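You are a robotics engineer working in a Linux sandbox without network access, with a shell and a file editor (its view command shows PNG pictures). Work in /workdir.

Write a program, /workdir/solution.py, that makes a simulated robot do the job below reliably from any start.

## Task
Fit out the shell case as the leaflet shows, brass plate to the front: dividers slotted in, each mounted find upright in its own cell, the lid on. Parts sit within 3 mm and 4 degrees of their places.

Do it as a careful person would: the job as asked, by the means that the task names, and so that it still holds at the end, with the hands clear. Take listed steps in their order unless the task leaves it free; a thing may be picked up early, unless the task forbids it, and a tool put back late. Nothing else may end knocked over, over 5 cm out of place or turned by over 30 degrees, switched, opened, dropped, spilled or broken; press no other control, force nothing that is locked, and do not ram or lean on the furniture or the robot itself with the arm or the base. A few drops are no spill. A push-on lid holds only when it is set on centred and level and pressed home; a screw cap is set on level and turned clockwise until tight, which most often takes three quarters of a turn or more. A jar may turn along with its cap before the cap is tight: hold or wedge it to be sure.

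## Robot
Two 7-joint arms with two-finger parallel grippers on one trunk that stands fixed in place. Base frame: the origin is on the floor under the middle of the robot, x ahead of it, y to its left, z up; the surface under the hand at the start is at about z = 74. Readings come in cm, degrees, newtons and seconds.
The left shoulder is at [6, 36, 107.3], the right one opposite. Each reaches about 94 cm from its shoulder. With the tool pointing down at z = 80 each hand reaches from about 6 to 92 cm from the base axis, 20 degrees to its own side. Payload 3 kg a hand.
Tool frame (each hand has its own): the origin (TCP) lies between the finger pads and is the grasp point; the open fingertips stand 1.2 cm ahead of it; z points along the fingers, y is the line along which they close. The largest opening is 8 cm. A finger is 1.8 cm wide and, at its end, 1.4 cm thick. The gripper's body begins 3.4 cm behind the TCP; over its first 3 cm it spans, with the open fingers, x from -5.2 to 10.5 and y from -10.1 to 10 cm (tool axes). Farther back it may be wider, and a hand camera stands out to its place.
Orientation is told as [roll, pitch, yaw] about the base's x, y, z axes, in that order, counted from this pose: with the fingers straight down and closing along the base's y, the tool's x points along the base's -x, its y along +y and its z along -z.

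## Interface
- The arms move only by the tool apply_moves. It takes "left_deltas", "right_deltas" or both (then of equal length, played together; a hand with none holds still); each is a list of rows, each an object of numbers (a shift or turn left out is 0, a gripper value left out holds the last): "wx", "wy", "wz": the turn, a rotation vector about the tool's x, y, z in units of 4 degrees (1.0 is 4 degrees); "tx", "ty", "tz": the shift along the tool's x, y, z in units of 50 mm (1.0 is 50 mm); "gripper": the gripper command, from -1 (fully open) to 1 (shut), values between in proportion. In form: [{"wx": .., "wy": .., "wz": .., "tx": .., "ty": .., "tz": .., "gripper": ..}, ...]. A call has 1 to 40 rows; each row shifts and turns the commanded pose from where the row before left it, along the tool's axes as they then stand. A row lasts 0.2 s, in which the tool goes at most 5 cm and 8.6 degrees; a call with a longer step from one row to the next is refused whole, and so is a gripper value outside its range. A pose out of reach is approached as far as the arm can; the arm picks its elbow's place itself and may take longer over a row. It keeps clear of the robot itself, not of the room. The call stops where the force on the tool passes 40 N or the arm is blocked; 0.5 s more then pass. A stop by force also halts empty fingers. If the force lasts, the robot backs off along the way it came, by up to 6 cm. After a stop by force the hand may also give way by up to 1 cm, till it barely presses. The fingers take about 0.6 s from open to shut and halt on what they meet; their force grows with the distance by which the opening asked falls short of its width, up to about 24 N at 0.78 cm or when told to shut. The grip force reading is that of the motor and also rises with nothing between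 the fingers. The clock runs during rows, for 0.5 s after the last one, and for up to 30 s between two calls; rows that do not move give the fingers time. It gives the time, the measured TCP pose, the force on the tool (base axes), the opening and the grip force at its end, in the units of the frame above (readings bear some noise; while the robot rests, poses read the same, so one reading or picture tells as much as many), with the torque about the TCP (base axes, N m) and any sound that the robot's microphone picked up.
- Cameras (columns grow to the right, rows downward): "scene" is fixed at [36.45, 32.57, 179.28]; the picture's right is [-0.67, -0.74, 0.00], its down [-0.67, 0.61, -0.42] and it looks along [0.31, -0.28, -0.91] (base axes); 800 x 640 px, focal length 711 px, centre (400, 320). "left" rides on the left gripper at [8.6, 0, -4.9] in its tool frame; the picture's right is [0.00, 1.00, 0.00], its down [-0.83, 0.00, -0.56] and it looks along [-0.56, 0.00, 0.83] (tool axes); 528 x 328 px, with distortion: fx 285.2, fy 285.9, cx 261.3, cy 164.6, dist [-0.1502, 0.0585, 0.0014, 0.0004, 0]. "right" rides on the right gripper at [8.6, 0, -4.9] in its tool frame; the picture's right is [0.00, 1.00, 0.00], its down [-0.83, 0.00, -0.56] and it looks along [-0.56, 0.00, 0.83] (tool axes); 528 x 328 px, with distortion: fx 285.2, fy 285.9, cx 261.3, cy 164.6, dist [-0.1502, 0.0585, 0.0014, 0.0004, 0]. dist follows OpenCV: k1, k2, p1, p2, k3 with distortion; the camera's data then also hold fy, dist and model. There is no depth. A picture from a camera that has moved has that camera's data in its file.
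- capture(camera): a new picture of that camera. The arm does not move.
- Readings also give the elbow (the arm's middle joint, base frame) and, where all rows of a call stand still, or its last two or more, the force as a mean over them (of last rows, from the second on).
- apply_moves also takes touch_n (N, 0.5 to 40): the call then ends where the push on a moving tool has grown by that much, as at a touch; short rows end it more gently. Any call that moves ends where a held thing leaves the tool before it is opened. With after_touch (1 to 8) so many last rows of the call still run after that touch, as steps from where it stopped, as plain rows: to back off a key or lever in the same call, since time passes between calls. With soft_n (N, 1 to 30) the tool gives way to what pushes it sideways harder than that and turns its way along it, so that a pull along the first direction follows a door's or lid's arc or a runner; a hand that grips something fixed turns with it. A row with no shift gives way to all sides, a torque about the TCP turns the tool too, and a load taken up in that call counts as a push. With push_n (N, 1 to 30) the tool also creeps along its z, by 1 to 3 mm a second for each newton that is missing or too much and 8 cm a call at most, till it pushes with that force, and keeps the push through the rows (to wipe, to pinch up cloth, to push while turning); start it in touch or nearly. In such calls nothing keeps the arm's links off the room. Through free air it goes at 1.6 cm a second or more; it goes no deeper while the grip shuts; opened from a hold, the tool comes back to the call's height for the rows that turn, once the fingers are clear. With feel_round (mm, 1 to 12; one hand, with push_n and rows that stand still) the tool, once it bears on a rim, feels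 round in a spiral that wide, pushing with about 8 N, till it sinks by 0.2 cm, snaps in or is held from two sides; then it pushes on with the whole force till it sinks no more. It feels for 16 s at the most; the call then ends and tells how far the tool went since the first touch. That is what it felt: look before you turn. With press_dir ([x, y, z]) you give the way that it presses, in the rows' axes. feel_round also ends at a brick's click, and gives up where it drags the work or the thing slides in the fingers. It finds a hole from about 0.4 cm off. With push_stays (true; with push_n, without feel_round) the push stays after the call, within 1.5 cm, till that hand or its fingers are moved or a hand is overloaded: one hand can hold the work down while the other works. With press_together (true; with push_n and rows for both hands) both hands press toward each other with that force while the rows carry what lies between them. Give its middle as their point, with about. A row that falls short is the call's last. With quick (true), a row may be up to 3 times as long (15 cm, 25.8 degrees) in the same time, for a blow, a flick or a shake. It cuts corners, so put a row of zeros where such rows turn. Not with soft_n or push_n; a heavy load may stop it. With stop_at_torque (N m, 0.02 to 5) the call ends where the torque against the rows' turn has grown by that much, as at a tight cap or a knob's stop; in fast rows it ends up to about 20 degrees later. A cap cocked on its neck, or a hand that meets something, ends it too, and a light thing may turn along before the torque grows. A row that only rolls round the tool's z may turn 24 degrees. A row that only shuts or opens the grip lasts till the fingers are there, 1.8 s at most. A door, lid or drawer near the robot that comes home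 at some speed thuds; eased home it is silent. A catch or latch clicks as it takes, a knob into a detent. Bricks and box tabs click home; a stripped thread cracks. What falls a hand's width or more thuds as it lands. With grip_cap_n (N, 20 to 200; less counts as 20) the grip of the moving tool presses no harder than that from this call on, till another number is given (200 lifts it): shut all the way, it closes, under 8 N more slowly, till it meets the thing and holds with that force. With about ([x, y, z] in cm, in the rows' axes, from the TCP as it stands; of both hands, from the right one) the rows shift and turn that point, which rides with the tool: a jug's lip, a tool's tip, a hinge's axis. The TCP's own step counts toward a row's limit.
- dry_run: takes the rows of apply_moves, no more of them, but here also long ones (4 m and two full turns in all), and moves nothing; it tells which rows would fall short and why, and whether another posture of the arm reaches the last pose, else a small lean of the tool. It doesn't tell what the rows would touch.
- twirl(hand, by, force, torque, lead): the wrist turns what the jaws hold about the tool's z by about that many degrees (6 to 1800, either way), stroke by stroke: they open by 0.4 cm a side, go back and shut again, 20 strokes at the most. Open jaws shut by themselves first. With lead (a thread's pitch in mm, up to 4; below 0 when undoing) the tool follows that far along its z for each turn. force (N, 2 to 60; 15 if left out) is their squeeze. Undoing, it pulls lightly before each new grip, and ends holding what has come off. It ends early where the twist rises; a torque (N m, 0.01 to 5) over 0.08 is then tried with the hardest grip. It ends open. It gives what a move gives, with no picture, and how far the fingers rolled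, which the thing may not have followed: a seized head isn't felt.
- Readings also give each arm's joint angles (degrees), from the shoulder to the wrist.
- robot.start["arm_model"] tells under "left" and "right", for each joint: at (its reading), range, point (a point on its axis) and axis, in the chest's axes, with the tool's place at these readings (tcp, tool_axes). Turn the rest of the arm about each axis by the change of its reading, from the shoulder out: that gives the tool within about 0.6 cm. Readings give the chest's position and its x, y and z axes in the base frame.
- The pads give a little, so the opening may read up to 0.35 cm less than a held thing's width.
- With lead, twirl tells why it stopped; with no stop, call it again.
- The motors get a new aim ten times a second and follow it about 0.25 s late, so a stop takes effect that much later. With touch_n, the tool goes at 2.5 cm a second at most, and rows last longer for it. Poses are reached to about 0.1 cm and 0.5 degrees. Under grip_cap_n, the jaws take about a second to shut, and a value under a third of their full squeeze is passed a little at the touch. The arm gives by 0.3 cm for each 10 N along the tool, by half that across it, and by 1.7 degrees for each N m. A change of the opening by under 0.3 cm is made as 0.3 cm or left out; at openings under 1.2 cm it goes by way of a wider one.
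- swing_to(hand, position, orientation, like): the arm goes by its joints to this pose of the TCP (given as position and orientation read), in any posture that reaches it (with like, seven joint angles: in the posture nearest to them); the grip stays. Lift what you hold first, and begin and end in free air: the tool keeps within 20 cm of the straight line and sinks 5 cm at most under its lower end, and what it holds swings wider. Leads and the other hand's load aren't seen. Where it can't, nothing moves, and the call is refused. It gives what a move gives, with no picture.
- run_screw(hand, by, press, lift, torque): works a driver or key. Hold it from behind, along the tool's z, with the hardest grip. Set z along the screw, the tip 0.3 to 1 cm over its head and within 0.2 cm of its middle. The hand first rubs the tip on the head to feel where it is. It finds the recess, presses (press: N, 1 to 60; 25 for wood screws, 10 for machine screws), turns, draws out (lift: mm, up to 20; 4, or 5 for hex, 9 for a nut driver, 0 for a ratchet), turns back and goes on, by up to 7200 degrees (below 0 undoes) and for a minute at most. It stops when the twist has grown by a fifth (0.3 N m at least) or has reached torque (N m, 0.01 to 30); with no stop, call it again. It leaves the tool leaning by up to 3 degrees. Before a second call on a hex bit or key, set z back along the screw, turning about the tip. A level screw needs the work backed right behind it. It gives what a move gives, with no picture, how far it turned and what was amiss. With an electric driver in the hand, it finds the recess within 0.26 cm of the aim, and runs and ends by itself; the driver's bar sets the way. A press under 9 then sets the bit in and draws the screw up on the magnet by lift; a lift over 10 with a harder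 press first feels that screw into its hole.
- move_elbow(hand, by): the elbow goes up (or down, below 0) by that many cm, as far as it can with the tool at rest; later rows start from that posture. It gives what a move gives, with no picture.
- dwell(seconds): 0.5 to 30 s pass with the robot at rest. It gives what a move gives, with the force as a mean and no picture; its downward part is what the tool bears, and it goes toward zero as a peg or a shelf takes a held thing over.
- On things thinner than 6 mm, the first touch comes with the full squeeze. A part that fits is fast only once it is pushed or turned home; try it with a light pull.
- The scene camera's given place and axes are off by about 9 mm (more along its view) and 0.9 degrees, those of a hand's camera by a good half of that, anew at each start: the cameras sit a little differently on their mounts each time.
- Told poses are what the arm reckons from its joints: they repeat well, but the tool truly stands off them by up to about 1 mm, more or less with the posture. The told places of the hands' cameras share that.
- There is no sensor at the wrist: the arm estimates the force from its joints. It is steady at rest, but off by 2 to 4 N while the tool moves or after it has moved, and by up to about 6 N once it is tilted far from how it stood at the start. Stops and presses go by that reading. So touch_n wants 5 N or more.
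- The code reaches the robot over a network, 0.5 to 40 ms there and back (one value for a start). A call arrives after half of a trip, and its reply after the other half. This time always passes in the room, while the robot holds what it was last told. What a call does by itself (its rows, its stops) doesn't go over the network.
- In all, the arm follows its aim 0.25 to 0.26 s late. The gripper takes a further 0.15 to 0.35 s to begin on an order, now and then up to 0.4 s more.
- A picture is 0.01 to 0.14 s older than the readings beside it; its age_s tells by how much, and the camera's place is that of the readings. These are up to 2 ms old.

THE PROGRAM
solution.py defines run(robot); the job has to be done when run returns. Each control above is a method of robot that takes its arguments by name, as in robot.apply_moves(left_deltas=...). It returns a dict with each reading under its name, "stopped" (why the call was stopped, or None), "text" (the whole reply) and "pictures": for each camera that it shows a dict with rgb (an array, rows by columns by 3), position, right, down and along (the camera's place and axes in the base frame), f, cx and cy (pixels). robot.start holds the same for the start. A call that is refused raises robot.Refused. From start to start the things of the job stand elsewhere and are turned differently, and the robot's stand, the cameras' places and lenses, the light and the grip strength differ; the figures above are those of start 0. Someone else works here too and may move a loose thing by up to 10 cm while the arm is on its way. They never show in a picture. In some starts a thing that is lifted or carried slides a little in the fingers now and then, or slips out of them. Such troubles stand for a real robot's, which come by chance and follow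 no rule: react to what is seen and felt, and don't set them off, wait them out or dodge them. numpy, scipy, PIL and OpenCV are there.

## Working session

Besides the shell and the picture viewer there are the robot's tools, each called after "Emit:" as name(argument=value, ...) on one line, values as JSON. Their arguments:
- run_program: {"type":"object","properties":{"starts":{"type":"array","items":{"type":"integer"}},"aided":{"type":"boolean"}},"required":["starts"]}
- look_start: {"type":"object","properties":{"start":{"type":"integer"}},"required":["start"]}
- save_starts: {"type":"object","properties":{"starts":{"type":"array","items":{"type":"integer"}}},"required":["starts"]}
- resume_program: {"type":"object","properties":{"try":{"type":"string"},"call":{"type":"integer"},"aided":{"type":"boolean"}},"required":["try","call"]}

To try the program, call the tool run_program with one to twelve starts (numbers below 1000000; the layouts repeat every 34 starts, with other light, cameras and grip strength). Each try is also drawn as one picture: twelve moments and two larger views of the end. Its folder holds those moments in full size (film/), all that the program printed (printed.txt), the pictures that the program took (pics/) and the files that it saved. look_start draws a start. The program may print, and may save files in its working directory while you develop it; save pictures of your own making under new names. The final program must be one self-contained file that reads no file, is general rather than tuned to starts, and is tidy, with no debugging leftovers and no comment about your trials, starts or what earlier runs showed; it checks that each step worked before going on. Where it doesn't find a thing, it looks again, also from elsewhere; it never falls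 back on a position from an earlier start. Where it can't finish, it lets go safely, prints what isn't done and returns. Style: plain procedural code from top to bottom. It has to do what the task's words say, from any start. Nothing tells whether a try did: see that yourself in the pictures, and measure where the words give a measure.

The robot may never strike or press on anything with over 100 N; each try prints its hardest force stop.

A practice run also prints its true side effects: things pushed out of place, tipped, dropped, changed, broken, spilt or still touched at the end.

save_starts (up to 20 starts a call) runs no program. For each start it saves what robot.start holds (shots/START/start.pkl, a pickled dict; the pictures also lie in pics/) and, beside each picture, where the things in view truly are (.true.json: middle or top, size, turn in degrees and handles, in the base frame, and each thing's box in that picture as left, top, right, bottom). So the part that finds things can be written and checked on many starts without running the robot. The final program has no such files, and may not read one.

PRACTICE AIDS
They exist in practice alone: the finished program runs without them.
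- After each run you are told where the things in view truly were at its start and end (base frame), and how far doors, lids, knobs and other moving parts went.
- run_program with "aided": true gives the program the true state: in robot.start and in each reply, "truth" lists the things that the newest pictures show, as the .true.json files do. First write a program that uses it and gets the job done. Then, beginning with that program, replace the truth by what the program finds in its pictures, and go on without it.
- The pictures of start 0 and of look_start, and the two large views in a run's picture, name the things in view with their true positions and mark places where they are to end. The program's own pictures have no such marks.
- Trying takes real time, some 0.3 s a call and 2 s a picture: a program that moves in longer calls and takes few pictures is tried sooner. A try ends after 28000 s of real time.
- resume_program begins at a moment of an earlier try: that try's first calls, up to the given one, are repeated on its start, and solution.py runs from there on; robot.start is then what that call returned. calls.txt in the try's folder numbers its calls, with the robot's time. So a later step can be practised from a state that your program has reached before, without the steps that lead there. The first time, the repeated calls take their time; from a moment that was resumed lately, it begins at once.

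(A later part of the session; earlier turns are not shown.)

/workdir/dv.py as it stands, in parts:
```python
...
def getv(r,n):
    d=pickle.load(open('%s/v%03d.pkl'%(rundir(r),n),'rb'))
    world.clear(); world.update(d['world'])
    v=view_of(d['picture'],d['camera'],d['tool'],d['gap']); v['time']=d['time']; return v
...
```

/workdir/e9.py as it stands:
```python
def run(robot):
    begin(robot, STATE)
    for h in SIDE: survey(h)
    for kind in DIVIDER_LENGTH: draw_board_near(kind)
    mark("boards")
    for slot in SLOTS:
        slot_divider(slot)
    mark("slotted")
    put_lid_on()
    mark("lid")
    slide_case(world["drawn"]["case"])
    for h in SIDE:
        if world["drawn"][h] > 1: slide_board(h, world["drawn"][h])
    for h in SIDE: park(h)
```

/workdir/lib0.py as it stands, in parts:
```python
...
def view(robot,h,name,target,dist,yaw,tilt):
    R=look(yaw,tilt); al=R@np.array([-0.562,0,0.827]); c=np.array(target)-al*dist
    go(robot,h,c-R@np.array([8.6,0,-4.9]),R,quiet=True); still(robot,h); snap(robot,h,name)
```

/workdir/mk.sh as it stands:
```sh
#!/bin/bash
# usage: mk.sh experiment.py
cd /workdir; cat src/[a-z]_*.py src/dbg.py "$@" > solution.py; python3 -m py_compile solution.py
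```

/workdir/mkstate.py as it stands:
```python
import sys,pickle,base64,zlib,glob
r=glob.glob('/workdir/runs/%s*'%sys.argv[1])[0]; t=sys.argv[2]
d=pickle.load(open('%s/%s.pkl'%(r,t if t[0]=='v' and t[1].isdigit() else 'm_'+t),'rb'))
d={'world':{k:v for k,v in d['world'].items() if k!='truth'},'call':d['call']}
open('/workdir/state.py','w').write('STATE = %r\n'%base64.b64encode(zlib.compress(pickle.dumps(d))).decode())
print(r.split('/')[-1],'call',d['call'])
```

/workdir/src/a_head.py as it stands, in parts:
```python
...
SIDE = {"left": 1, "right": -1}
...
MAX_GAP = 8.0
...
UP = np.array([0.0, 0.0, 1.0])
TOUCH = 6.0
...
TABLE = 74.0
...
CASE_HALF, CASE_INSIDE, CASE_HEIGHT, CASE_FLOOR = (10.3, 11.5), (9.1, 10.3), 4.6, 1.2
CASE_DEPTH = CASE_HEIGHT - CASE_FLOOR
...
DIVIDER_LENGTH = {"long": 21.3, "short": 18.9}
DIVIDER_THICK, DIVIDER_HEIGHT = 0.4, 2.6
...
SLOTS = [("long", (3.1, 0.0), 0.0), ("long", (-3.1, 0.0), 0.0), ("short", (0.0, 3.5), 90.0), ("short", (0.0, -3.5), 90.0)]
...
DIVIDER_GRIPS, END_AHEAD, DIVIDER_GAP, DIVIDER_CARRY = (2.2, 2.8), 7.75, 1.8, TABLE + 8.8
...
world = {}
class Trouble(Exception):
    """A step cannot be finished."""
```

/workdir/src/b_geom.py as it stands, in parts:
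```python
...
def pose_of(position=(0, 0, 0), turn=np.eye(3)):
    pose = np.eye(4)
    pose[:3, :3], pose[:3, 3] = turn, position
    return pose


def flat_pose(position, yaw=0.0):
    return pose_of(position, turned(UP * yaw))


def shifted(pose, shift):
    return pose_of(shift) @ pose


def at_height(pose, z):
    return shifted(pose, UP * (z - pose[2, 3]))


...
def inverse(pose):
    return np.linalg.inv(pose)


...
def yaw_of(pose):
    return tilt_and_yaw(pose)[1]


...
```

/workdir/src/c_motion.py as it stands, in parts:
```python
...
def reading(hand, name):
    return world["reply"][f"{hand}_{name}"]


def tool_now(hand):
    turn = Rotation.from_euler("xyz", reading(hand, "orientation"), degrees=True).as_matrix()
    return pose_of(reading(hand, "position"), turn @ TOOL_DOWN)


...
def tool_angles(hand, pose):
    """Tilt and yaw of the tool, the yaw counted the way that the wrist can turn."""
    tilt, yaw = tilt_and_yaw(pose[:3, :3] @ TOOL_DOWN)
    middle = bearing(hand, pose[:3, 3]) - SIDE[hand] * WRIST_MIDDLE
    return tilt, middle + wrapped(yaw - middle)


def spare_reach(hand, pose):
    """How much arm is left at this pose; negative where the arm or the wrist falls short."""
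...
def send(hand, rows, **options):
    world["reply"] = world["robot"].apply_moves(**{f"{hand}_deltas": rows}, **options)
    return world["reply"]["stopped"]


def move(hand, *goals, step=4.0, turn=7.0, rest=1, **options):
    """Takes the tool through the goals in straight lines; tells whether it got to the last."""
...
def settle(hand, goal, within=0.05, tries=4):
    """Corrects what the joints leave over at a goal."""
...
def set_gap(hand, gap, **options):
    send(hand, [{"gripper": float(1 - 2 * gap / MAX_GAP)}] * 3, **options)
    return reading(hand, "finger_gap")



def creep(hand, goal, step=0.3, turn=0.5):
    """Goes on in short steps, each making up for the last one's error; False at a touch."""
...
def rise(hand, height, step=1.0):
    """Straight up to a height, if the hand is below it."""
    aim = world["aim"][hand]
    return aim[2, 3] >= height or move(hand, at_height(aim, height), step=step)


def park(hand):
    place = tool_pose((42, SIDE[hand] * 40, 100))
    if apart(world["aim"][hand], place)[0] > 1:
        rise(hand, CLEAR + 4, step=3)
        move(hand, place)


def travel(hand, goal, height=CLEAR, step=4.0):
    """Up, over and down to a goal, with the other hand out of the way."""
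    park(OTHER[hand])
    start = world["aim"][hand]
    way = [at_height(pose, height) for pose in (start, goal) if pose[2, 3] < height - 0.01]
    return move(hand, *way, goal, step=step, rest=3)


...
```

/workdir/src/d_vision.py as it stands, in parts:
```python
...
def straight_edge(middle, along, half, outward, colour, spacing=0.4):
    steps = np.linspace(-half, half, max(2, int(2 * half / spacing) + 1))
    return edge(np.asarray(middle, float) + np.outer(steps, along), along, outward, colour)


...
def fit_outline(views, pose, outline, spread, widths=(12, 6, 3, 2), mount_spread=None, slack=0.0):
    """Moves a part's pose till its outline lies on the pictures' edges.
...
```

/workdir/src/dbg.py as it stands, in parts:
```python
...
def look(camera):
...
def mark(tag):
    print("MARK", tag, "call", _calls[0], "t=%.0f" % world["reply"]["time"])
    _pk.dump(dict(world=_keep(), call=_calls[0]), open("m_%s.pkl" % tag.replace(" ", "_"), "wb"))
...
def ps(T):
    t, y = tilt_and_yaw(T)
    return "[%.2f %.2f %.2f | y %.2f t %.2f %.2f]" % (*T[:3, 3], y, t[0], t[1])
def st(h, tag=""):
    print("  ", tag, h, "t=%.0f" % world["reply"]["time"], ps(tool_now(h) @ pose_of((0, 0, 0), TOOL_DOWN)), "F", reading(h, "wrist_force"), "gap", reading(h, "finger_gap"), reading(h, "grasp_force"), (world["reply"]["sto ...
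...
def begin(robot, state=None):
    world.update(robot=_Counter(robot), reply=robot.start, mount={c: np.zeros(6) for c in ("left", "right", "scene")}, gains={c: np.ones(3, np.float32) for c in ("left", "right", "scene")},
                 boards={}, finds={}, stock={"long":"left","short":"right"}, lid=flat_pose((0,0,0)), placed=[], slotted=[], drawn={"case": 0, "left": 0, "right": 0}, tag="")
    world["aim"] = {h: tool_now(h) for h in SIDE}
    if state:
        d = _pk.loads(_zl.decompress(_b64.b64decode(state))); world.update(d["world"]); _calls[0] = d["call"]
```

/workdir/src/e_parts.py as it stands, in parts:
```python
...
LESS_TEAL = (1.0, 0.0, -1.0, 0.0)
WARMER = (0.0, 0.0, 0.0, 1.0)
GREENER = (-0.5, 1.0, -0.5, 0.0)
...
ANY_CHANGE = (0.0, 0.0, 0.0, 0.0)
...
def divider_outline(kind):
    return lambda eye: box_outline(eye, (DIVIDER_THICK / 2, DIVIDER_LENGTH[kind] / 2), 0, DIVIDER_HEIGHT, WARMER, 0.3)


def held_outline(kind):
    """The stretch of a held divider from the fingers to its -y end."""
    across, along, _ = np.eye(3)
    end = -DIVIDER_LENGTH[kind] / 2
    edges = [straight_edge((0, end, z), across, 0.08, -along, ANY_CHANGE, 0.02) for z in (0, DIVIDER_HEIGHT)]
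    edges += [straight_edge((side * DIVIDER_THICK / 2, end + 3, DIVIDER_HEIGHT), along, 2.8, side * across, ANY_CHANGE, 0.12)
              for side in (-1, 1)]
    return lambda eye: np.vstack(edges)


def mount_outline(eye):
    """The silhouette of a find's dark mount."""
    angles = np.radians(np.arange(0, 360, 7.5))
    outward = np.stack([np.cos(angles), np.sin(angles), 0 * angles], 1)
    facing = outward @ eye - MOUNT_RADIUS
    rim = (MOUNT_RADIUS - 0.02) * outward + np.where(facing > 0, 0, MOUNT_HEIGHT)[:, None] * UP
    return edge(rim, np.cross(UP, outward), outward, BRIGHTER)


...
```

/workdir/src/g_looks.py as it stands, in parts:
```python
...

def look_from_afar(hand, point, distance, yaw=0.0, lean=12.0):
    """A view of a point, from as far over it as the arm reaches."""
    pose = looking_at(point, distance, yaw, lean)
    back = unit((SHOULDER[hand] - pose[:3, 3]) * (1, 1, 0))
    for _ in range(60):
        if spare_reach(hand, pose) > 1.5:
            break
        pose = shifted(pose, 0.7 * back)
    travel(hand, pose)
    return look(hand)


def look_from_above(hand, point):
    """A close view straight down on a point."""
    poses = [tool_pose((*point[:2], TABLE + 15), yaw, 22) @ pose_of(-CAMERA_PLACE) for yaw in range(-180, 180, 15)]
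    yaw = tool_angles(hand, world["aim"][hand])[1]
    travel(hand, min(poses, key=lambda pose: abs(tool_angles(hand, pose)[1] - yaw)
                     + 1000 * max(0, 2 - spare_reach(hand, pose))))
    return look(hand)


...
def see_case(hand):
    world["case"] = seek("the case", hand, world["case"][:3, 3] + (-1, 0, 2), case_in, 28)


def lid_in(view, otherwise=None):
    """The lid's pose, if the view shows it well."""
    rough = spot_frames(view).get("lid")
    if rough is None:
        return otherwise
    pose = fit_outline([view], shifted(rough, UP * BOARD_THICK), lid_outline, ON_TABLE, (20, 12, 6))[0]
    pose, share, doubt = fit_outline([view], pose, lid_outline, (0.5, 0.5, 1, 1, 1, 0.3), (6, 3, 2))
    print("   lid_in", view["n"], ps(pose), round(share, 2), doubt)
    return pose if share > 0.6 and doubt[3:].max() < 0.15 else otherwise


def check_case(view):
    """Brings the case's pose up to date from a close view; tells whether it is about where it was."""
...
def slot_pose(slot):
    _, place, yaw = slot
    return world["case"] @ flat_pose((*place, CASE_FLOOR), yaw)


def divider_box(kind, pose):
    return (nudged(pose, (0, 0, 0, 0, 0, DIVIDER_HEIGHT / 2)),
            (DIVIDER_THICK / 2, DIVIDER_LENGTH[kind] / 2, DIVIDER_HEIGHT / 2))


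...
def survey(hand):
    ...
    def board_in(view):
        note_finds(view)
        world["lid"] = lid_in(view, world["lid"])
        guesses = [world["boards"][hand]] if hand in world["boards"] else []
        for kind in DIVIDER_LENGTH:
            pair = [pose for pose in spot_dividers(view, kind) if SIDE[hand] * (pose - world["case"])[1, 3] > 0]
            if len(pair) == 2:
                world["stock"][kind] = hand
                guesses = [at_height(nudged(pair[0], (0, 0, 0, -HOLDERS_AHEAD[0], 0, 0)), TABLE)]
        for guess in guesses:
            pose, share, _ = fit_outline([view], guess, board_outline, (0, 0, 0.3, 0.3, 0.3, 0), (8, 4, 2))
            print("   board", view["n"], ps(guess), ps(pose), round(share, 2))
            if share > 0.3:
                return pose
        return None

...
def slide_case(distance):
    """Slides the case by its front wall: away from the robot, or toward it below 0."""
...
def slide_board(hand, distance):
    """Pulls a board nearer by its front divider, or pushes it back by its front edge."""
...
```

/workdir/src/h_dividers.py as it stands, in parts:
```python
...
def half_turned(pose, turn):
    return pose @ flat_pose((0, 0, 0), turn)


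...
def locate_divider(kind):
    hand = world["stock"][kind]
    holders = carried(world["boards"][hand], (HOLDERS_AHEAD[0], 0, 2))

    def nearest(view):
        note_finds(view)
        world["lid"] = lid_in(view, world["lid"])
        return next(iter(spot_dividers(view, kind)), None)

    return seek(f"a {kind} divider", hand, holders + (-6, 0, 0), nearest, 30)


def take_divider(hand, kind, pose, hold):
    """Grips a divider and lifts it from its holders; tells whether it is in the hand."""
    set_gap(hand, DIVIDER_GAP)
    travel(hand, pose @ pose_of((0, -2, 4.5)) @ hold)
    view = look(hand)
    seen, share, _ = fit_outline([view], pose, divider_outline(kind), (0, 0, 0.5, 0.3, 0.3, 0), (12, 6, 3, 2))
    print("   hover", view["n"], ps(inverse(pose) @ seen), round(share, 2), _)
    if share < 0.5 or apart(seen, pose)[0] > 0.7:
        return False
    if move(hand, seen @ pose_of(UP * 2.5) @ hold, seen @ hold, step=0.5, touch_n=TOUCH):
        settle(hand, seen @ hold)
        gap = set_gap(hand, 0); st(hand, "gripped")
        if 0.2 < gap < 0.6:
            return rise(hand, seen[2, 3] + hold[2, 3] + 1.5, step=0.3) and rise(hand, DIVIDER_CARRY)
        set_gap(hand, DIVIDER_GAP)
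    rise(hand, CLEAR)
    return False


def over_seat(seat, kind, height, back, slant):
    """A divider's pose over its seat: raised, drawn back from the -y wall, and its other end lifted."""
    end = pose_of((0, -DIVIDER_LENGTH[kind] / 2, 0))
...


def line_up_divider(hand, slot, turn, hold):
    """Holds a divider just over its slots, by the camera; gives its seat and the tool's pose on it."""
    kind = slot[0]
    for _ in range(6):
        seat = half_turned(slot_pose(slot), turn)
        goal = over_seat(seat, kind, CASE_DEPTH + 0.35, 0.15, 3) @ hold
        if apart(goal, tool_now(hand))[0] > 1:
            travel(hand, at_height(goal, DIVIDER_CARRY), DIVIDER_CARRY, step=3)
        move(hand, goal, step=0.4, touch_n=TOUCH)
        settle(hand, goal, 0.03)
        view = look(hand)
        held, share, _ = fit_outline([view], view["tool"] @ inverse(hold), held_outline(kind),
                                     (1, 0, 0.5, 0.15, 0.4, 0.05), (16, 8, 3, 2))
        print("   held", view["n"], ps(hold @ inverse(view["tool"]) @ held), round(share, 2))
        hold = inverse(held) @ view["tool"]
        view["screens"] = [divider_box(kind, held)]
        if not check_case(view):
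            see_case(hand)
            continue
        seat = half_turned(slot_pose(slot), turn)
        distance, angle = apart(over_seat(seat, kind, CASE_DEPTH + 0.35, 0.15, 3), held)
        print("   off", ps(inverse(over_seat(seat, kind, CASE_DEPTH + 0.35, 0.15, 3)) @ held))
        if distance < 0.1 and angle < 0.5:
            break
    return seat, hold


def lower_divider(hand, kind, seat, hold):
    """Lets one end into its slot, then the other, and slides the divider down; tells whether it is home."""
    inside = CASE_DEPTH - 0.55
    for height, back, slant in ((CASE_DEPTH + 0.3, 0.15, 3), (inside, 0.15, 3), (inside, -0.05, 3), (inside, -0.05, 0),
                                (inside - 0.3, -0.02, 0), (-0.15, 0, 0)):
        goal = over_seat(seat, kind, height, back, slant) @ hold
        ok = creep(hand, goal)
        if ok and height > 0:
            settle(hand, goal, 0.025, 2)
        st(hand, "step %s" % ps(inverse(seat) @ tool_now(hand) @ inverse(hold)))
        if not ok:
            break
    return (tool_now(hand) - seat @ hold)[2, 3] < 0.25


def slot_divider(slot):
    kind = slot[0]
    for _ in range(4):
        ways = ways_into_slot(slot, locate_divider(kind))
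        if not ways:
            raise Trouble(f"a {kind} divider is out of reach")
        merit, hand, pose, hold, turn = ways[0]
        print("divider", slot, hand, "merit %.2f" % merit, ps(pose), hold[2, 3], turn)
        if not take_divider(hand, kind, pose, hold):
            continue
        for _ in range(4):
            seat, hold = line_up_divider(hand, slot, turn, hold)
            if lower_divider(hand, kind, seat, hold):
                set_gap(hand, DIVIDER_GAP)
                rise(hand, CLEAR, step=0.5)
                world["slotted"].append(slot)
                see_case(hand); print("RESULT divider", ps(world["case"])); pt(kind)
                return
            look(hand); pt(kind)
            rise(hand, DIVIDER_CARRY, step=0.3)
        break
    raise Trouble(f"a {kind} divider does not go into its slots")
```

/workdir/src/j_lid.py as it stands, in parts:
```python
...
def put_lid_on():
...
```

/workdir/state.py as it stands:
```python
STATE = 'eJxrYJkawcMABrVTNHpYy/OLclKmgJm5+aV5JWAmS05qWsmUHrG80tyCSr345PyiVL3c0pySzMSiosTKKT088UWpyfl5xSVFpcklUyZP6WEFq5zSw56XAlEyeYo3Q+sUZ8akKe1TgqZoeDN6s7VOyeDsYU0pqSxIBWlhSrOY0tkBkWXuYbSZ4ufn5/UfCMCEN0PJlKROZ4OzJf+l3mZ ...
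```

```bash
cd /workdir; cut -c1-190 runs/023_start0/printed.txt | head -75
```

```text
   lid_in 1 [66.10 37.32 74.76 | y 6.21 t -0.04 0.23] 0.93 [0.27 0.2  0.09 0.02 0.02 0.03]
   board 1 [71.31 37.93 74.00 | y 6.15 t 0.00 0.00] [71.26 37.89 74.00 | y 6.19 t 0.00 0.00] 0.73
   board 2 [72.86 -18.46 74.00 | y 0.09 t 0.00 0.00] [72.75 -18.57 74.00 | y 0.16 t 0.00 0.00] 0.76
   lid_in 3 [66.10 37.38 74.80 | y 6.17 t -0.05 0.28] 0.93 [0.27 0.2  0.1  0.02 0.02 0.03]
   board 3 [71.33 37.94 74.00 | y 6.14 t 0.00 0.00] [71.28 37.93 74.00 | y 6.20 t 0.00 0.00] 0.73
   shoved left t=164 [81.27 39.02 77.33 | y 6.20 t 0.03 -0.30] F [4.1, 0.1, 1.4] gap 4.99 0.0  
   lid_in 4 [65.33 37.29 74.78 | y 6.36 t -0.06 0.15] 0.93 [0.26 0.19 0.1  0.02 0.02 0.03]
   board 4 [70.74 36.66 74.00 | y 6.14 t 0.00 0.00] [70.60 36.71 74.00 | y 6.30 t 0.00 0.00] 0.5
board slid left [71.28 37.93 74.00 | y 6.20 t 0.00 0.00] [70.60 36.71 74.00 | y 6.30 t 0.00 0.00] {'case': np.float64(8.6422625071704), 'left': np.float64(0.6803278669912629), 'right': 0}
MARK boards call 86 t=170
   lid_in 5 [65.27 37.21 74.78 | y 6.31 t -0.05 0.07] 1.0 [0.33 0.28 0.12 0.02 0.02 0.03]
divider ('long', (3.1, 0.0), 0.0) left merit 0.12 [80.27 38.87 74.80 | y -173.65 t 0.00 0.00] 2.2 180
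   hover 6 [-0.06 0.00 0.00 | y 0.19 t 0.00 0.00] 0.58 [0.   0.   0.08 0.01 0.03 0.  ]
   gripped left t=193 [80.00 41.72 76.99 | y -83.70 t 0.01 -0.10] F [1.7, -0.5, 0.3] gap 0.35 24.2  
   held 7 [0.09 -0.06 0.00 | y 0.12 t -0.22 -0.00] 0.78
   check_case 7 [-0.01 0.03 0.00 | y 0.14 t 0.00 0.00] 0.99 [0.   0.   0.06 0.01 0.01 0.  ]
   off [0.09 -0.01 -0.01 | y -0.19 t -0.12 -0.02]
   step [-0.02 0.14 4.26 | y 0.11 t 3.28 0.10] left t=208 [68.27 12.31 81.48 | y -89.50 t -3.50 -0.13] F [0.4, 0.0, -0.7] gap 0.35 24.0  
   step [-0.01 0.18 3.40 | y -0.29 t 3.08 0.18] left t=213 [68.28 12.27 80.63 | y -89.89 t -3.30 -0.21] F [-0.3, 0.0, -0.3] gap 0.35 23.3  
   step [0.01 -0.06 3.40 | y 0.20 t 2.78 -0.20] left t=216 [68.25 12.50 80.64 | y -89.41 t -3.00 0.17] F [0.9, -1.5, -0.9] gap 0.35 24.4  
   step [0.04 -0.04 2.80 | y 0.21 t -0.12 0.10] left t=223 [68.21 12.37 80.19 | y -89.40 t -0.10 -0.10] F [0.8, 0.0, -0.6] gap 0.35 24.4  
   step [0.00 -0.01 2.60 | y -0.19 t -0.12 0.00] left t=226 [68.27 12.34 79.99 | y -89.80 t -0.10 -0.00] F [0.8, 0.5, 0.6] gap 0.35 24.3  
   step [-0.03 0.01 0.00 | y 0.21 t -0.22 0.10] left t=235 [68.28 12.32 77.40 | y -89.40 t 0.00 -0.10] F [1.0, -0.5, 3.6] gap 0.35 23.8  
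RESULT divider [65.12 9.44 74.00 | y 0.40 t 0.00 0.00]
      T long divider [68.3, 9.5, 76.5] 0.0 0
      T long divider [85.1, 39.4, 76.1] 6.0 0
   lid_in 9 [65.31 37.25 74.79 | y 6.31 t -0.08 0.07] 0.98 [0.33 0.28 0.12 0.02 0.02 0.03]
   lid_in 10 [65.32 37.25 74.75 | y 6.37 t -0.06 0.14] 1.0 [0.19 0.19 0.07 0.01 0.01 0.03]
   lid_in 11 [65.27 37.24 74.81 | y 6.35 t -0.17 0.01] 0.99 [0.4  0.36 0.14 0.02 0.02 0.06]
divider ('long', (-3.1, 0.0), 0.0) left merit 0.10 [85.06 39.42 74.80 | y -173.53 t 0.00 0.00] 2.2 180
   hover 12 [0.03 0.04 0.00 | y 0.29 t 0.00 0.00] 0.82 [0.   0.   0.07 0.01 0.03 0.  ]
   gripped left t=273 [84.73 42.33 77.03 | y -83.30 t 0.12 -0.19] F [1.3, 0.1, -1.3] gap 0.37 23.7  
   held 13 [0.08 0.09 0.02 | y 0.09 t 0.35 0.00] 0.94
   check_case 13 [-0.01 0.04 0.00 | y 0.06 t 0.00 0.00] 0.95 [0.   0.   0.06 0.01 0.01 0.  ]
   off [0.07 0.13 -0.02 | y -0.07 t 0.25 0.09]
   held 14 [0.03 -0.04 0.01 | y 0.01 t 0.12 0.00] 0.94
   check_case 14 [-0.01 0.02 0.00 | y 0.02 t 0.00 0.00] 0.99 [0.   0.   0.06 0.01 0.01 0.  ]
   off [0.01 -0.04 0.01 | y -0.08 t -0.04 0.39]
   step [0.06 0.14 4.27 | y -0.08 t 2.96 -0.31] left t=291 [62.06 12.38 81.51 | y -89.71 t -2.50 0.29] F [-0.6, -0.1, -0.8] gap 0.37 23.4  
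   step [-0.02 0.12 3.37 | y -0.07 t 2.86 0.39] left t=296 [62.11 12.39 80.62 | y -89.69 t -2.40 -0.41] F [0.3, -0.7, -0.9] gap 0.37 23.7  
   step [0.01 -0.03 3.40 | y 0.02 t 2.96 -0.30] left t=299 [62.10 12.55 80.64 | y -89.61 t -2.50 0.28] F [0.1, -3.8, -0.2] gap 0.37 24.1  
   step [0.04 -0.13 2.78 | y -0.07 t -0.04 0.00] left t=306 [62.06 12.53 80.18 | y -89.70 t 0.50 0.00] F [1.6, -0.4, 0.3] gap 0.37 23.7  
   step [-0.02 0.01 2.56 | y -0.17 t -0.04 0.00] left t=309 [62.13 12.39 79.96 | y -89.80 t 0.50 0.00] F [-0.8, 2.9, 0.9] gap 0.37 24.1  
   step [-0.03 0.01 0.01 | y -0.07 t -0.04 0.00] left t=318 [62.13 12.40 77.41 | y -89.70 t 0.50 0.00] F [-2.7, 0.0, 4.7] gap 0.37 23.9  
RESULT divider [65.14 9.49 74.00 | y 0.35 t 0.00 0.00]
      T long divider [68.3, 9.5, 76.5] 0.0 0
      T long divider [62.1, 9.5, 76.5] 0.0 0
   lid_in 16 [65.25 37.21 74.79 | y 6.37 t -0.05 0.11] 0.97 [0.34 0.28 0.12 0.02 0.02 0.03]
   lid_in 17 [65.27 37.24 74.79 | y 6.44 t -0.07 0.16] 1.0 [0.19 0.2  0.07 0.01 0.01 0.03]
   lid_in 18 [65.24 37.21 74.83 | y 6.39 t -0.17 0.05] 0.99 [0.41 0.36 0.14 0.02 0.02 0.06]
   lid_in 21 [65.34 37.24 74.78 | y 6.41 t -0.01 0.19] 0.85 [0.18 0.14 0.09 0.02 0.02 0.04]
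   lid_in 22 [65.22 37.25 74.83 | y 6.49 t -0.02 0.24] 0.85 [0.23 0.13 0.1  0.02 0.02 0.05]
divider ('short', (0.0, 3.5), 90.0) right merit 0.10 [82.65 -18.66 74.80 | y 0.05 t 0.00 0.00] 2.2 180
   hover 24 [-0.05 0.09 0.00 | y 0.07 t 0.00 0.00] 0.97 [0.   0.   0.09 0.01 0.03 0.  ]
   gripped right t=385 [82.59 -20.25 76.97 | y 90.00 t 0.00 0.20] F [0.6, -1.4, 0.7] gap 0.35 24.0  
   held 25 [0.03 -0.09 0.04 | y 0.22 t 0.17 0.00] 1.0
   check_case 25 [-0.00 0.00 0.00 | y 0.08 t 0.00 0.00] 0.99 [0.   0.   0.06 0.01 0.01 0.  ]
   off [0.05 -0.02 0.00 | y 0.09 t 0.17 -0.01]
   step [-0.04 0.18 4.23 | y 0.09 t 3.27 -0.01] right t=401 [63.56 13.06 81.50 | y 0.30 t 0.02 -3.10] F [0.4, -0.6, 1.9] gap 0.35 24.0  
   step [0.04 0.13 3.32 | y 0.09 t 2.87 -0.01] right t=405 [63.53 12.98 80.60 | y 0.30 t 0.01 -2.70] F [1.5, -1.2, 1.4] gap 0.35 23.7  
   step [-0.01 -0.06 3.31 | y -0.31 t 3.07 -0.03] right t=408 [63.33 13.04 80.59 | y -0.10 t -0.01 -2.90] F [2.1, -0.7, 2.3] gap 0.35 24.2  
   step [-0.00 -0.06 2.86 | y 0.19 t -0.13 0.20] right t=416 [63.45 13.01 80.23 | y 0.40 t 0.20 0.30] F [0.6, -2.1, 2.0] gap 0.35 23.6  
   step [-0.02 -0.10 2.46 | y -0.01 t -0.33 0.00] right t=420 [63.41 13.04 79.83 | y 0.20 t -0.00 0.50] F [2.3, -1.1, 0.4] gap 0.35 24.2  
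   step [-0.00 -0.06 0.04 | y -0.01 t 0.17 -0.00] right t=429 [63.44 13.02 77.40 | y 0.20 t 0.00 0.00] F [2.0, -0.1, 2.9] gap 0.35 24.3  
RESULT divider [65.14 9.50 74.00 | y 0.41 t 0.00 0.00]
      T short divider [65.1, 13.1, 76.5] -90.0 0
      T short divider [87.4, -18.5, 76.1] 0.0 0
   lid_in 27 [65.24 37.21 74.79 | y 6.39 t -0.03 0.06] 0.98 [0.34 0.28 0.12 0.03 0.02 0.03]
   lid_in 28 [65.31 37.24 74.78 | y 6.45 t -0.05 0.13] 1.0 [0.19 0.19 0.07 0.01 0.01 0.03]
   lid_in 29 [65.21 37.21 74.87 | y 6.39 t -0.14 0.07] 0.99 [0.41 0.36 0.14 0.02 0.02 0.06]
   lid_in 32 [65.35 37.25 74.78 | y 6.42 t -0.01 0.20] 0.86 [0.18 0.14 0.09 0.02 0.02 0.04]
   lid_in 33 [65.22 37.28 74.82 | y 6.49 t 0.03 0.23] 0.86 [0.22 0.13 0.1  0.02 0.02 0.05]
Traceback (most recent call last):
```

```bash
cd /workdir; python3 dv.py 23 1 3 4 5 6 9 10 11
```

```text
(no output)
```

View /workdir/v/a.png

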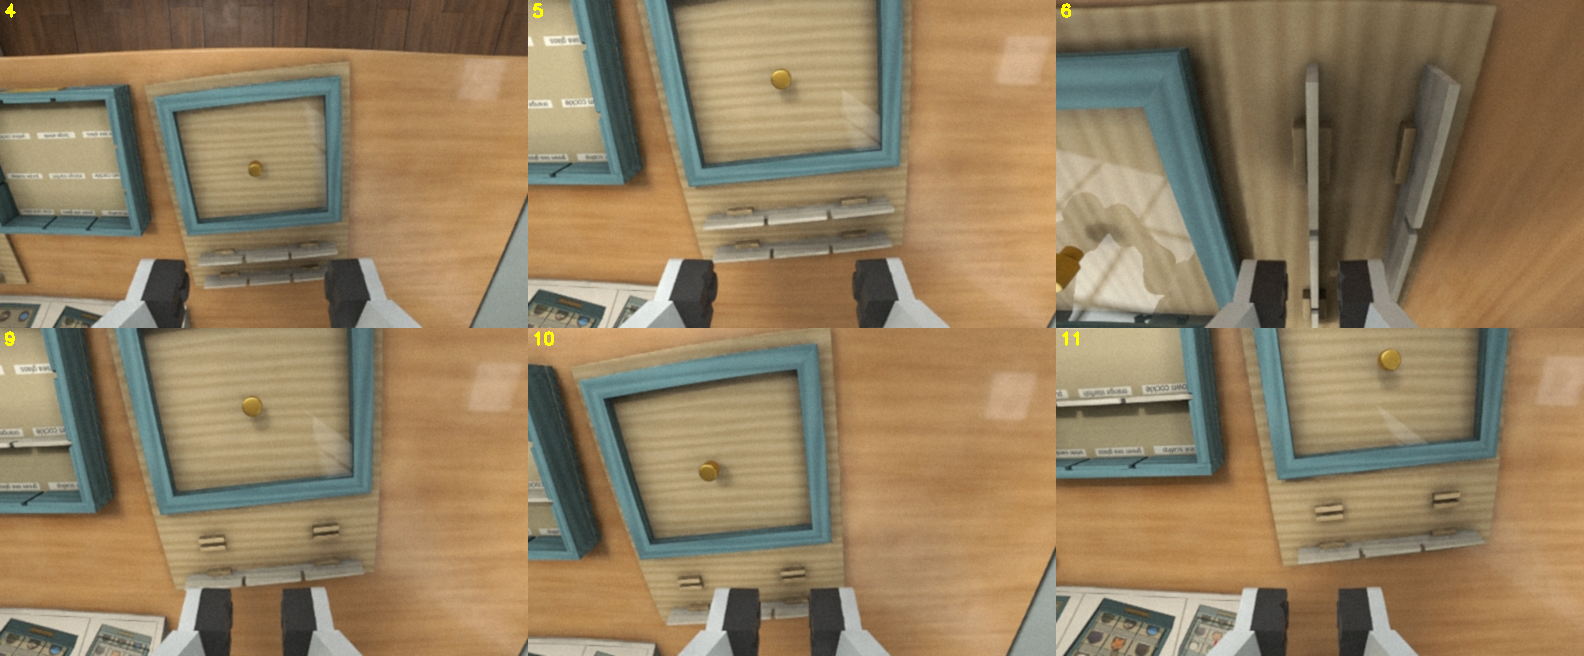

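```bash
cd /workdir; python3 - <<'E'
p='src/g_looks.py'; s=open(p).read()
s=s.replace('''    travel(hand, pose)
    return look(hand)
''','''    return look_from(hand, pose)
''')
s=s.replace('''def look_from_afar(''','''def look_from(hand, pose):
    """A view from a pose, with empty fingers opened out of its way."""
    travel(hand, pose)
    if world["holding"] != hand and reading(hand, "finger_gap") < MAX_GAP - 0.3:
        set_gap(hand, MAX_GAP)
    return look(hand)


def look_from_afar(''')
s=s.replace('''    travel(hand, min(poses, key=lambda pose: abs(tool_angles(hand, pose)[1] - yaw)
                     + 1000 * max(0, 2 - spare_reach(hand, pose))))
    return look(hand)
''','''    return look_from(hand, min(poses, key=lambda pose: abs(tool_angles(hand, pose)[1] - yaw)
                               + 1000 * max(0, 2 - spare_reach(hand, pose))))
''')
s=s.replace('''            if len(pair) == 2:
                world["stock"][kind] = hand
''','''            if len(pair) == 2 and world["stock"].setdefault(kind, hand) == hand:
''')
s=s.replace('''    print("   lid_in", view["n"], ps(pose), round(share, 2), doubt)\n''','')
open(p,'w').write(s)
p='src/c_motion.py'; s=open(p).read()
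s=s.replace('''    send(hand, [{"gripper": float(1 - 2 * gap / MAX_GAP)}] * 3, **options)
    return reading(hand, "finger_gap")


''','''    send(hand, [{"gripper": float(1 - 2 * gap / MAX_GAP)}] * 3, **options)
    if gap == 0 or world["holding"] == hand:
        world["holding"] = hand if gap == 0 else None
    return reading(hand, "finger_gap")

''')
open(p,'w').write(s)
p='src/dbg.py'; s=open(p).read()
s=s.replace('boards={}, finds={},','boards={}, finds={}, holding=None,')
open(p,'w').write(s)
p='src/h_dividers.py'; s=open(p).read()
s=s.replace("holders + (-6, 0, 0), nearest, 30)","holders + (-2, 0, 0), nearest, 30)")
s=s.replace('''    seen, share, _ = fit_outline([view], pose, divider_outline(kind), (0, 0, 0.5, 0.3, 0.3, 0), (12, 6, 3, 2))
''','''    seen = fit_outline([view], pose, divider_outline(kind), (0, 0, 0.5, 0.3, 0.3, 0), (12, 6))[0]
    seen, share, _ = fit_outline([view], seen, held_outline(kind), (0, 0, 0.5, 0.3, 0.3, 0), (4, 2))
''')
s=s.replace('''((CASE_DEPTH + 0.3, 0.15, 3), (inside, 0.15, 3), (inside, -0.05, 3), (inside, -0.05, 0),
                                (inside - 0.3, -0.02, 0), (-0.15, 0, 0)):''','''((inside, 0.15, 3), (inside, -0.04, 3), (inside, -0.04, 0), (-0.2, 0, 0)):''')
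s=s.replace("settle(hand, goal, 0.025, 2)","settle(hand, goal, 0.035, 2)")
open(p,'w').write(s)
E
cat > t20.py <<'E'
from dv import *
for n,kind,P in ((6,'long',flat_pose((80.27,38.87,74.8),-173.65)),(12,'long',flat_pose((85.06,39.42,74.8),-173.53)),(24,'short',flat_pose((82.65,-18.66,74.8),0.05))):
    v=getv(23,n)
    s1,a,_=fit_outline([v], P, divider_outline(kind), (0, 0, 0.5, 0.3, 0.3, 0), (12, 6))
    s2,b,d=fit_outline([v], s1, held_outline(kind), (0, 0, 0.5, 0.3, 0.3, 0), (4,2))
    print(ps(inverse(P)@s1),a,ps(inverse(P)@s2),b,d)
E
python3 t20.py; ./mk.sh state.py e9.py
```

```text
[-0.03 -0.00 0.00 | y 0.05 t 0.00 0.00] 0.864406779661017 [-0.01 -0.04 0.00 | y 0.05 t 0.00 0.00] 0.9464285714285714 [0.   0.   0.17 0.02 0.01 0.  ]
[0.04 0.04 0.00 | y 0.24 t 0.00 0.00] 0.859375 [0.06 -0.01 0.00 | y 0.03 t 0.00 0.00] 0.9732142857142857 [0.   0.   0.17 0.02 0.01 0.  ]
[-0.05 0.09 0.00 | y 0.09 t 0.00 0.00] 0.9666666666666667 [-0.06 0.06 0.00 | y 0.18 t 0.00 0.00] 0.9642857142857143 [0.   0.   0.16 0.02 0.01 0.  ]
```

Emit:
resume_program(try="016_start0", call=70, aided=true)

```text
start 0: the program crashed; ended at 414 s after 231 calls; force stops 0; side effects: case long1 is still touched; picture: runs/024_start0/film.png
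truly, at the start (base frame, cm): long divider middle [81.1, 39.0, 76.1], turned -84.0 degrees; short divider middle [82.6, -18.5, 76.1], turned -90.0 degrees; long divider middle [85.9, 39.5, 76.1], turned -84.0 degrees; short divider middle [87.4, -18.5, 76.1], turned -90.0 degrees; mounted pink scallop middle [68.3, -26.3, 75.8], turned -90.0 degrees; mounted green sea glass middle [55.1, -14.5, 75.4], turned -27.0 degrees; mounted white sand dollar middle [77.3, -16.6, 75.7], turned 2.0 degrees; mounted brown cockle middle [56.9, -30.8, 75.9], turned 47.0 degrees; mounted orange starfish middle [76.7, -10.0, 75.8], turned -107.0 degrees; mounted purple scallop middle [60.4, -21.1, 75.8], turned -44.0 degrees; mounted blue sea glass middle [75.2, -24.9, 75.6], turned -112.0 degrees; mounted beige whelk middle [68.3, -10.7, 76.1], turned -44.0 degrees; mounted yellow cockle middle [68.3, -18.5, 75.9], turned -113.0 degrees; glazed case lid middle [66.2, 37.4, 76.5], turned -84.0 degrees; mounted shell board middle [72.8, -18.5, 74.8], turned -90.0 degrees; shell case middle [73.8, 9.5, 76.3], turned -90.0 degrees
truly, at the end (base frame, cm): long divider middle [68.4, 8.6, 82.5], turned -90.0 degrees; short divider middle [78.1, -18.5, 76.1], turned -90.0 degrees; long divider middle [85.0, 39.4, 76.1], turned -84.0 degrees; short divider middle [82.8, -18.5, 76.1], turned -90.0 degrees; mounted pink scallop middle [63.8, -26.3, 75.8], turned -90.0 degrees; mounted green sea glass middle [53.6, -14.6, 75.6], turned -25.0 degrees; mounted white sand dollar middle [72.7, -16.6, 75.7], turned 2.0 degrees; mounted brown cockle middle [52.4, -30.9, 75.9], turned 48.0 degrees; mounted orange starfish middle [72.1, -10.0, 75.8], turned -107.0 degrees; mounted purple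 scallop middle [55.8, -21.1, 75.8], turned -44.0 degrees; mounted blue sea glass middle [70.7, -24.9, 75.6], turned -112.0 degrees; mounted beige whelk middle [63.7, -10.7, 76.1], turned -44.0 degrees; mounted yellow cockle middle [63.7, -18.5, 75.9], turned -113.0 degrees; glazed case lid middle [65.4, 37.3, 76.5], turned -84.0 degrees; shell case middle [65.2, 9.5, 76.3], turned -90.0 degrees; case lid board middle [70.5, 37.9, 74.8], turned -84.0 degrees
3.32 -0.00] left t=353 [68.27 11.47 80.20 | y -89.30 t -13.00 -0.16] F [0.5, -1.6, -1.5] gap 0.35 24.1  
   step [-0.04 -0.06 3.37 | y -0.24 t 3.32 -0.03] left t=356 [68.33 11.65 80.15 | y -89.80 t -13.00 -0.05] F [0.6, -0.1, -0.9] gap 0.35 23.9  
   step [-0.05 -0.08 2.84 | y 0.38 t 0.22 0.08] left t=364 [68.32 11.58 79.74 | y -89.19 t -9.90 -0.24] F [0.5, -1.3, -0.7] gap 0.35 24.1  
   step [-0.01 -0.07 1.68 | y 0.04 t 0.02 -0.12] left t=369 [68.30 11.57 78.59 | y -89.51 t -9.70 0.02] F [0.1, 0.3, -0.5] gap 0.35 23.7 stopped in row 2 (left hand): the force on the tool changed  
      T long divider [68.4, 8.6, 78.2] 1.0 10
      T long divider [85.0, 39.4, 76.1] 6.0 0
   held 23 [0.02 0.15 -0.01 | y 0.07 t 0.74 0.00] 0.7
   check_case 23 [-0.01 -0.02 0.00 | y -0.01 t 0.00 0.00] 1.0 [0.   0.   0.07 0.01 0.04 0.  ]
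   off [0.10 0.14 -0.01 | y 0.15 t 1.07 0.08]
   held 24 [-0.03 -0.09 0.01 | y 0.09 t -0.83 -0.00] 0.93
   check_case 24 [0.03 -0.01 0.00 | y -0.01 t 0.00 0.00] 0.93 [0.   0.   0.07 0.01 0.02 0.  ]
   off [0.00 -0.12 -0.00 | y 0.21 t -0.86 -0.12]
   held 25 [0.00 -0.02 -0.01 | y 0.05 t 0.11 0.00] 0.9
   check_case 25 [-0.01 0.05 0.00 | y 0.01 t 0.00 0.00] 0.98 [0.   0.   0.07 0.01 0.05 0.  ]
   off [0.03 0.01 -0.04 | y -0.15 t -0.05 -0.14]
   step [0.01 0.16 3.40 | y 0.20 t 3.15 0.18] left t=394 [68.27 11.49 80.20 | y -89.58 t -12.80 -0.29] F [-0.3, 0.3, -0.2] gap 0.35 23.9  
   step [0.02 -0.12 3.39 | y -0.22 t 2.95 0.06] left t=397 [68.28 11.76 80.20 | y -89.99 t -12.60 -0.10] F [0.2, -0.6, -1.0] gap 0.35 24.1  
   step [-0.03 -0.05 2.81 | y 0.22 t -0.35 -0.31] left t=404 [68.32 11.60 79.75 | y -89.52 t -9.30 0.22] F [0.1, -1.0, -2.4] gap 0.35 23.9  
   step [-0.07 -0.04 1.68 | y -0.05 t 0.05 -0.12] left t=410 [68.37 11.60 78.60 | y -89.81 t -9.70 0.07] F [0.7, -2.2, -1.2] gap 0.35 24.1 stopped in row 2 (left hand): the force on the tool changed  
      T long divider [68.4, 8.7, 78.2] 0.0 10
      T long divider [85.0, 39.4, 76.1] 6.0 0
Traceback (most recent call last):
  File "solution.py", line 1484, in run
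    slot_divider(slot)
    ~~~~~~~~~~~~^^^^^^
  File "solution.py", line 1144, in slot_divider
    raise Trouble(f"a {kind} divider does not go into its slots")
<run_path>.Trouble: a long divider does not go into its slots
```

```bash
cd /workdir; cut -c1-190 runs/024_start0/printed.txt | sed -n 4,32p; python3 dv.py 24 1 3 9 10 11 12 13 14
```

```text
   shoved left t=166 [81.24 38.90 77.33 | y 5.90 t -0.26 -0.43] F [3.7, -0.4, 1.3] gap 4.99 0.0  
   board 4 [70.50 37.88 74.00 | y 5.96 t 0.00 0.00] [70.41 37.82 74.00 | y 6.13 t 0.00 0.00] 0.74
board slid left [71.25 37.91 74.00 | y 6.12 t 0.00 0.00] [70.41 37.82 74.00 | y 6.13 t 0.00 0.00] {'case': np.float64(8.6422625071704), 'left': np.float64(0.8373072677274109), 'right': 0}
   board 5 [72.89 -18.58 74.00 | y 0.15 t 0.00 0.00] [72.76 -18.57 74.00 | y 0.15 t 0.00 0.00] 0.79
   shoved right t=200 [78.98 -18.60 77.07 | y 0.10 t -0.10 -2.70] F [3.8, -1.3, 1.8] gap 4.99 0.0  
   board 6 [68.39 -18.57 74.00 | y 0.52 t 0.00 0.00] [68.21 -18.53 74.00 | y 0.38 t 0.00 0.00] 0.76
board slid right [72.76 -18.57 74.00 | y 0.15 t 0.00 0.00] [68.21 -18.53 74.00 | y 0.38 t 0.00 0.00] {'case': np.float64(8.6422625071704), 'left': np.float64(0.8373072677274109), 'right': np
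MARK boards call 101 t=207
divider ('long', (3.1, 0.0), 0.0) left merit 0.12 [80.27 38.87 74.80 | y -173.99 t 0.00 0.00] 2.2 180
   hover 8 [0.02 -0.00 0.00 | y 0.26 t 0.00 0.00] 0.96 [0.   0.   0.19 0.03 0.01 0.  ]
   gripped left t=235 [79.93 41.72 76.99 | y -83.80 t 0.21 -0.08] F [-0.4, -0.5, 0.3] gap 0.35 24.1  
   held 9 [0.11 -0.29 -0.01 | y 0.14 t -0.94 -0.00] 0.89
   check_case 9 [0.00 0.02 0.00 | y 0.06 t 0.00 0.00] 0.97 [0.   0.   0.06 0.01 0.01 0.  ]
   off [0.06 -0.28 -0.01 | y 0.11 t -0.54 -0.20]
   held 10 [-0.01 -0.17 -0.03 | y 0.01 t -1.12 -0.00] 0.9
   check_case 10 [-0.02 0.02 0.00 | y 0.04 t 0.00 0.00] 0.99 [0.   0.   0.06 0.01 0.01 0.  ]
   off [-0.02 -0.28 -0.01 | y 0.08 t -0.96 0.19]
   held 11 [0.01 -0.23 0.05 | y -0.10 t -2.70 0.00] 0.66
   check_case 11 [0.01 -0.01 0.00 | y -0.05 t 0.00 0.00] 0.99 [0.   0.   0.06 0.01 0.01 0.  ]
   off [0.04 -0.25 0.06 | y 0.02 t -2.86 -0.11]
   held 12 [-0.00 -0.12 0.01 | y 0.03 t -0.64 -0.00] 0.8
   check_case 12 [0.01 0.01 0.00 | y 0.03 t 0.00 0.00] 0.99 [0.   0.   0.05 0.01 0.01 0.  ]
   off [0.05 -0.10 -0.08 | y -0.01 t -0.70 -0.41]
   held 13 [0.02 -0.07 0.02 | y 0.03 t -1.00 -0.00] 0.74
   check_case 13 [-0.01 -0.02 0.00 | y 0.01 t 0.00 0.00] 1.0 [0.   0.   0.05 0.01 0.01 0.  ]
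   off [0.02 -0.09 0.02 | y -0.06 t -0.80 -0.12]
   held 14 [-0.01 0.02 0.01 | y -0.06 t -0.65 0.00] 0.74
   check_case 14 [-0.01 0.02 0.00 | y 0.00 t 0.00 0.00] 1.0 [0.   0.   0.06 0.01 0.01 0.  ]
   off [-0.03 0.03 -0.04 | y -0.12 t -1.15 -0.02]
```

View /workdir/v/a.png

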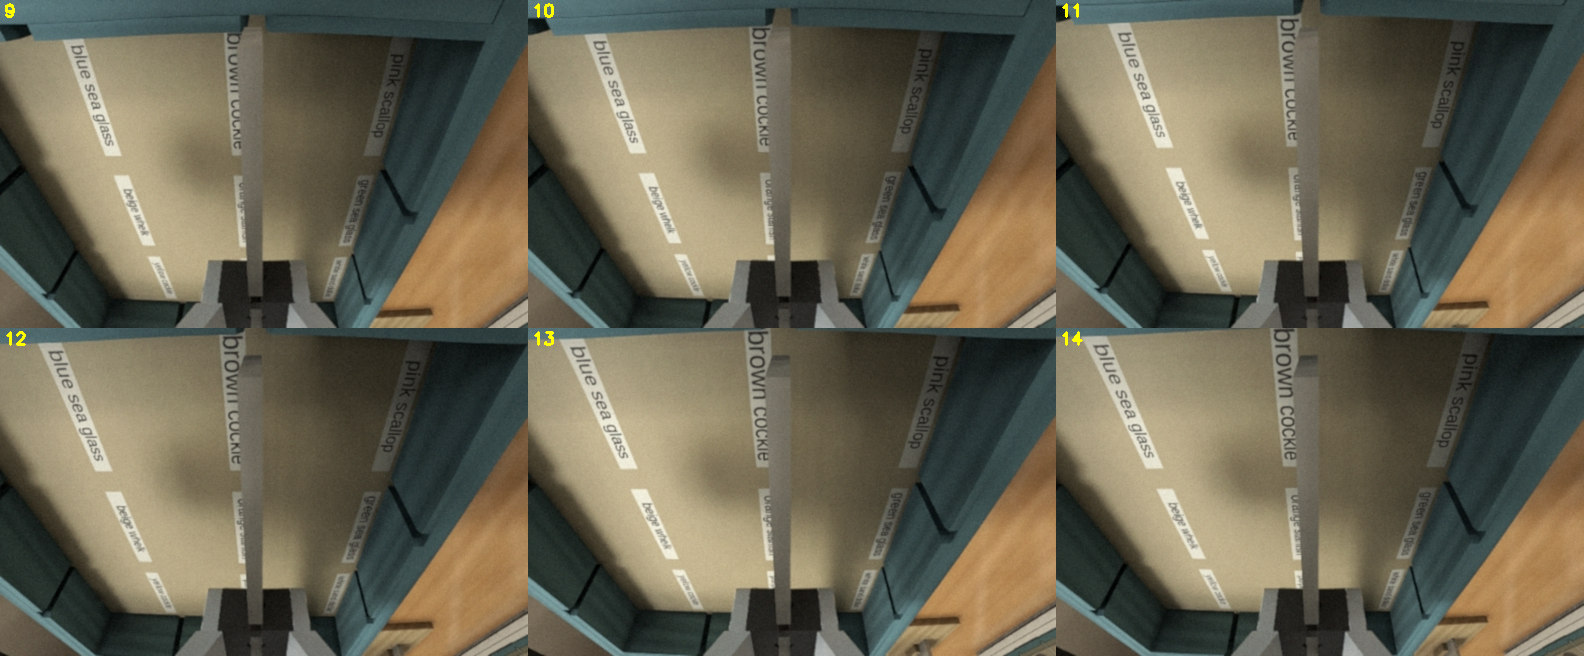

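```bash
cd /workdir; python3 - <<'E'
p='src/e_parts.py'; s=open(p).read()
a=s.index("def held_outline(kind):"); b=s.index("def mount_outline(eye):")
s=s[:a]+'''def end_outline(kind, colour):
    """A divider's -y end and the top edges that lead to it, as seen from straight above."""
    across, along, _ = np.eye(3)
    end = -DIVIDER_LENGTH[kind] / 2
    edges = [straight_edge((0, end, 0), across, 0.08, -along, colour, 0.01)]
    edges += [straight_edge((side * DIVIDER_THICK / 2, end + 3, DIVIDER_HEIGHT), along, 2.8, side * across, ANY_CHANGE, 0.12)
              for side in (-1, 1)]
    return lambda eye: np.vstack(edges)


'''+s[b:]
s=s.replace("WARMER = (","MORE_TEAL = (-1.0, 0.0, 1.0, 0.0)\nWARMER = (",1)
open(p,'w').write(s)
p='src/h_dividers.py'; s=open(p).read()
s=s.replace("held_outline(kind), (0, 0, 0.5, 0.3, 0.3, 0), (4, 2))","end_outline(kind, WARMER), (0, 0, 0.5, 0.3, 0.3, 0), (4, 2))")
a=s.index("def line_up_divider("); b=s.index("def lower_divider(")
s=s[:a]+'''def measure_divider(hand, kind, hold):
    """The tool's pose on a divider whose end is over the case's wall; None if the case has moved."""
    view = look(hand)
    held, share, _ = fit_outline([view], view["tool"] @ inverse(hold), end_outline(kind, MORE_TEAL),
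                                 (0, 0, 0.5, 0.15, 0.5, 0), (24, 8, 3, 2))
    print("   held", view["n"], ps(hold @ inverse(view["tool"]) @ held), round(share, 2), _)
    view["screens"] = [divider_box(kind, held)]
    return inverse(held) @ view["tool"] if check_case(view) else None


def gauge_divider(hand, slot, turn, hold):
    """Rests the held divider across the case beside its slots, which levels it; gives the tool's pose on it."""
    def on_rim(back=0.0):
        return half_turned(slot_pose(slot), turn) @ pose_of((1.2, back, CASE_DEPTH))

    for _ in range(3):
        above = shifted(on_rim(-0.4), 0.8 * UP) @ hold
        travel(hand, at_height(above, DIVIDER_CARRY), DIVIDER_CARRY, step=3)
        move(hand, above, step=0.4, touch_n=TOUCH)
        seen = measure_divider(hand, slot[0], hold)
        if seen is not None:
            move(hand, shifted(on_rim(), 0.8 * UP) @ seen, step=0.3)
            move(hand, shifted(on_rim(), -0.8 * UP) @ seen, step=0.2, touch_n=TOUCH)
            rests = tool_now(hand) @ inverse(seen); st(hand, "on rim " + ps(inverse(on_rim()) @ rests))
            seen = measure_divider(hand, slot[0], inverse(flat_pose((*rests[:2, 3], TABLE + CASE_HEIGHT), yaw_of(rests))) @ tool_now(hand))
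        if seen is not None:
            return seen
        rise(hand, DIVIDER_CARRY)
        see_case(hand)
    raise Trouble("the case cannot be made out")


'''+s[b:]
s=s.replace('''    inside = CASE_DEPTH - 0.55
''','''    inside = CASE_DEPTH - 0.55
    above = over_seat(seat, kind, CASE_DEPTH + 0.35, 0.15, 3) @ hold
    move(hand, at_height(world["aim"][hand], above[2, 3]), above, step=0.4)
    settle(hand, above, 0.035)
''')
s=s.replace('''            seat, hold = line_up_divider(hand, slot, turn, hold)
            if lower_divider(hand, kind, seat, hold):''','''            hold = gauge_divider(hand, slot, turn, hold)
            if lower_divider(hand, kind, half_turned(slot_pose(slot), turn), hold):''')
s=s.replace('''        st(hand, "step %s" % ps(inverse(seat) @ tool_now(hand) @ inverse(hold)))
''','''        print("   step", ps(inverse(seat) @ tool_now(hand) @ inverse(hold)), reading(hand, "wrist_force"), ok)
''')
open(p,'w').write(s)
E
cat > e9.py <<'E'
def run(robot):
    begin(robot, STATE)
    for slot in SLOTS:
        slot_divider(slot)
    mark("slotted")
    put_lid_on()
    mark("lid")
    slide_case(world["drawn"]["case"])
    for h in SIDE:
        if world["drawn"][h] > 1: slide_board(h, world["drawn"][h])
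    for h in SIDE: park(h)
E
python3 mkstate.py 024 boards; ./mk.sh state.py e9.py; grep -n "" runs/024_start0/calls.txt | sed -n '100,104p' | cut -c1-150; wc -l runs/024_start0/calls.txt
```

```text
024_start0 call 101
100:100 207.2 s apply_moves
101:101 207.2 s capture
102:102 214.8 s apply_moves
103:103 217.7 s apply_moves
104:104 217.7 s capture
301 runs/024_start0/calls.txt
```

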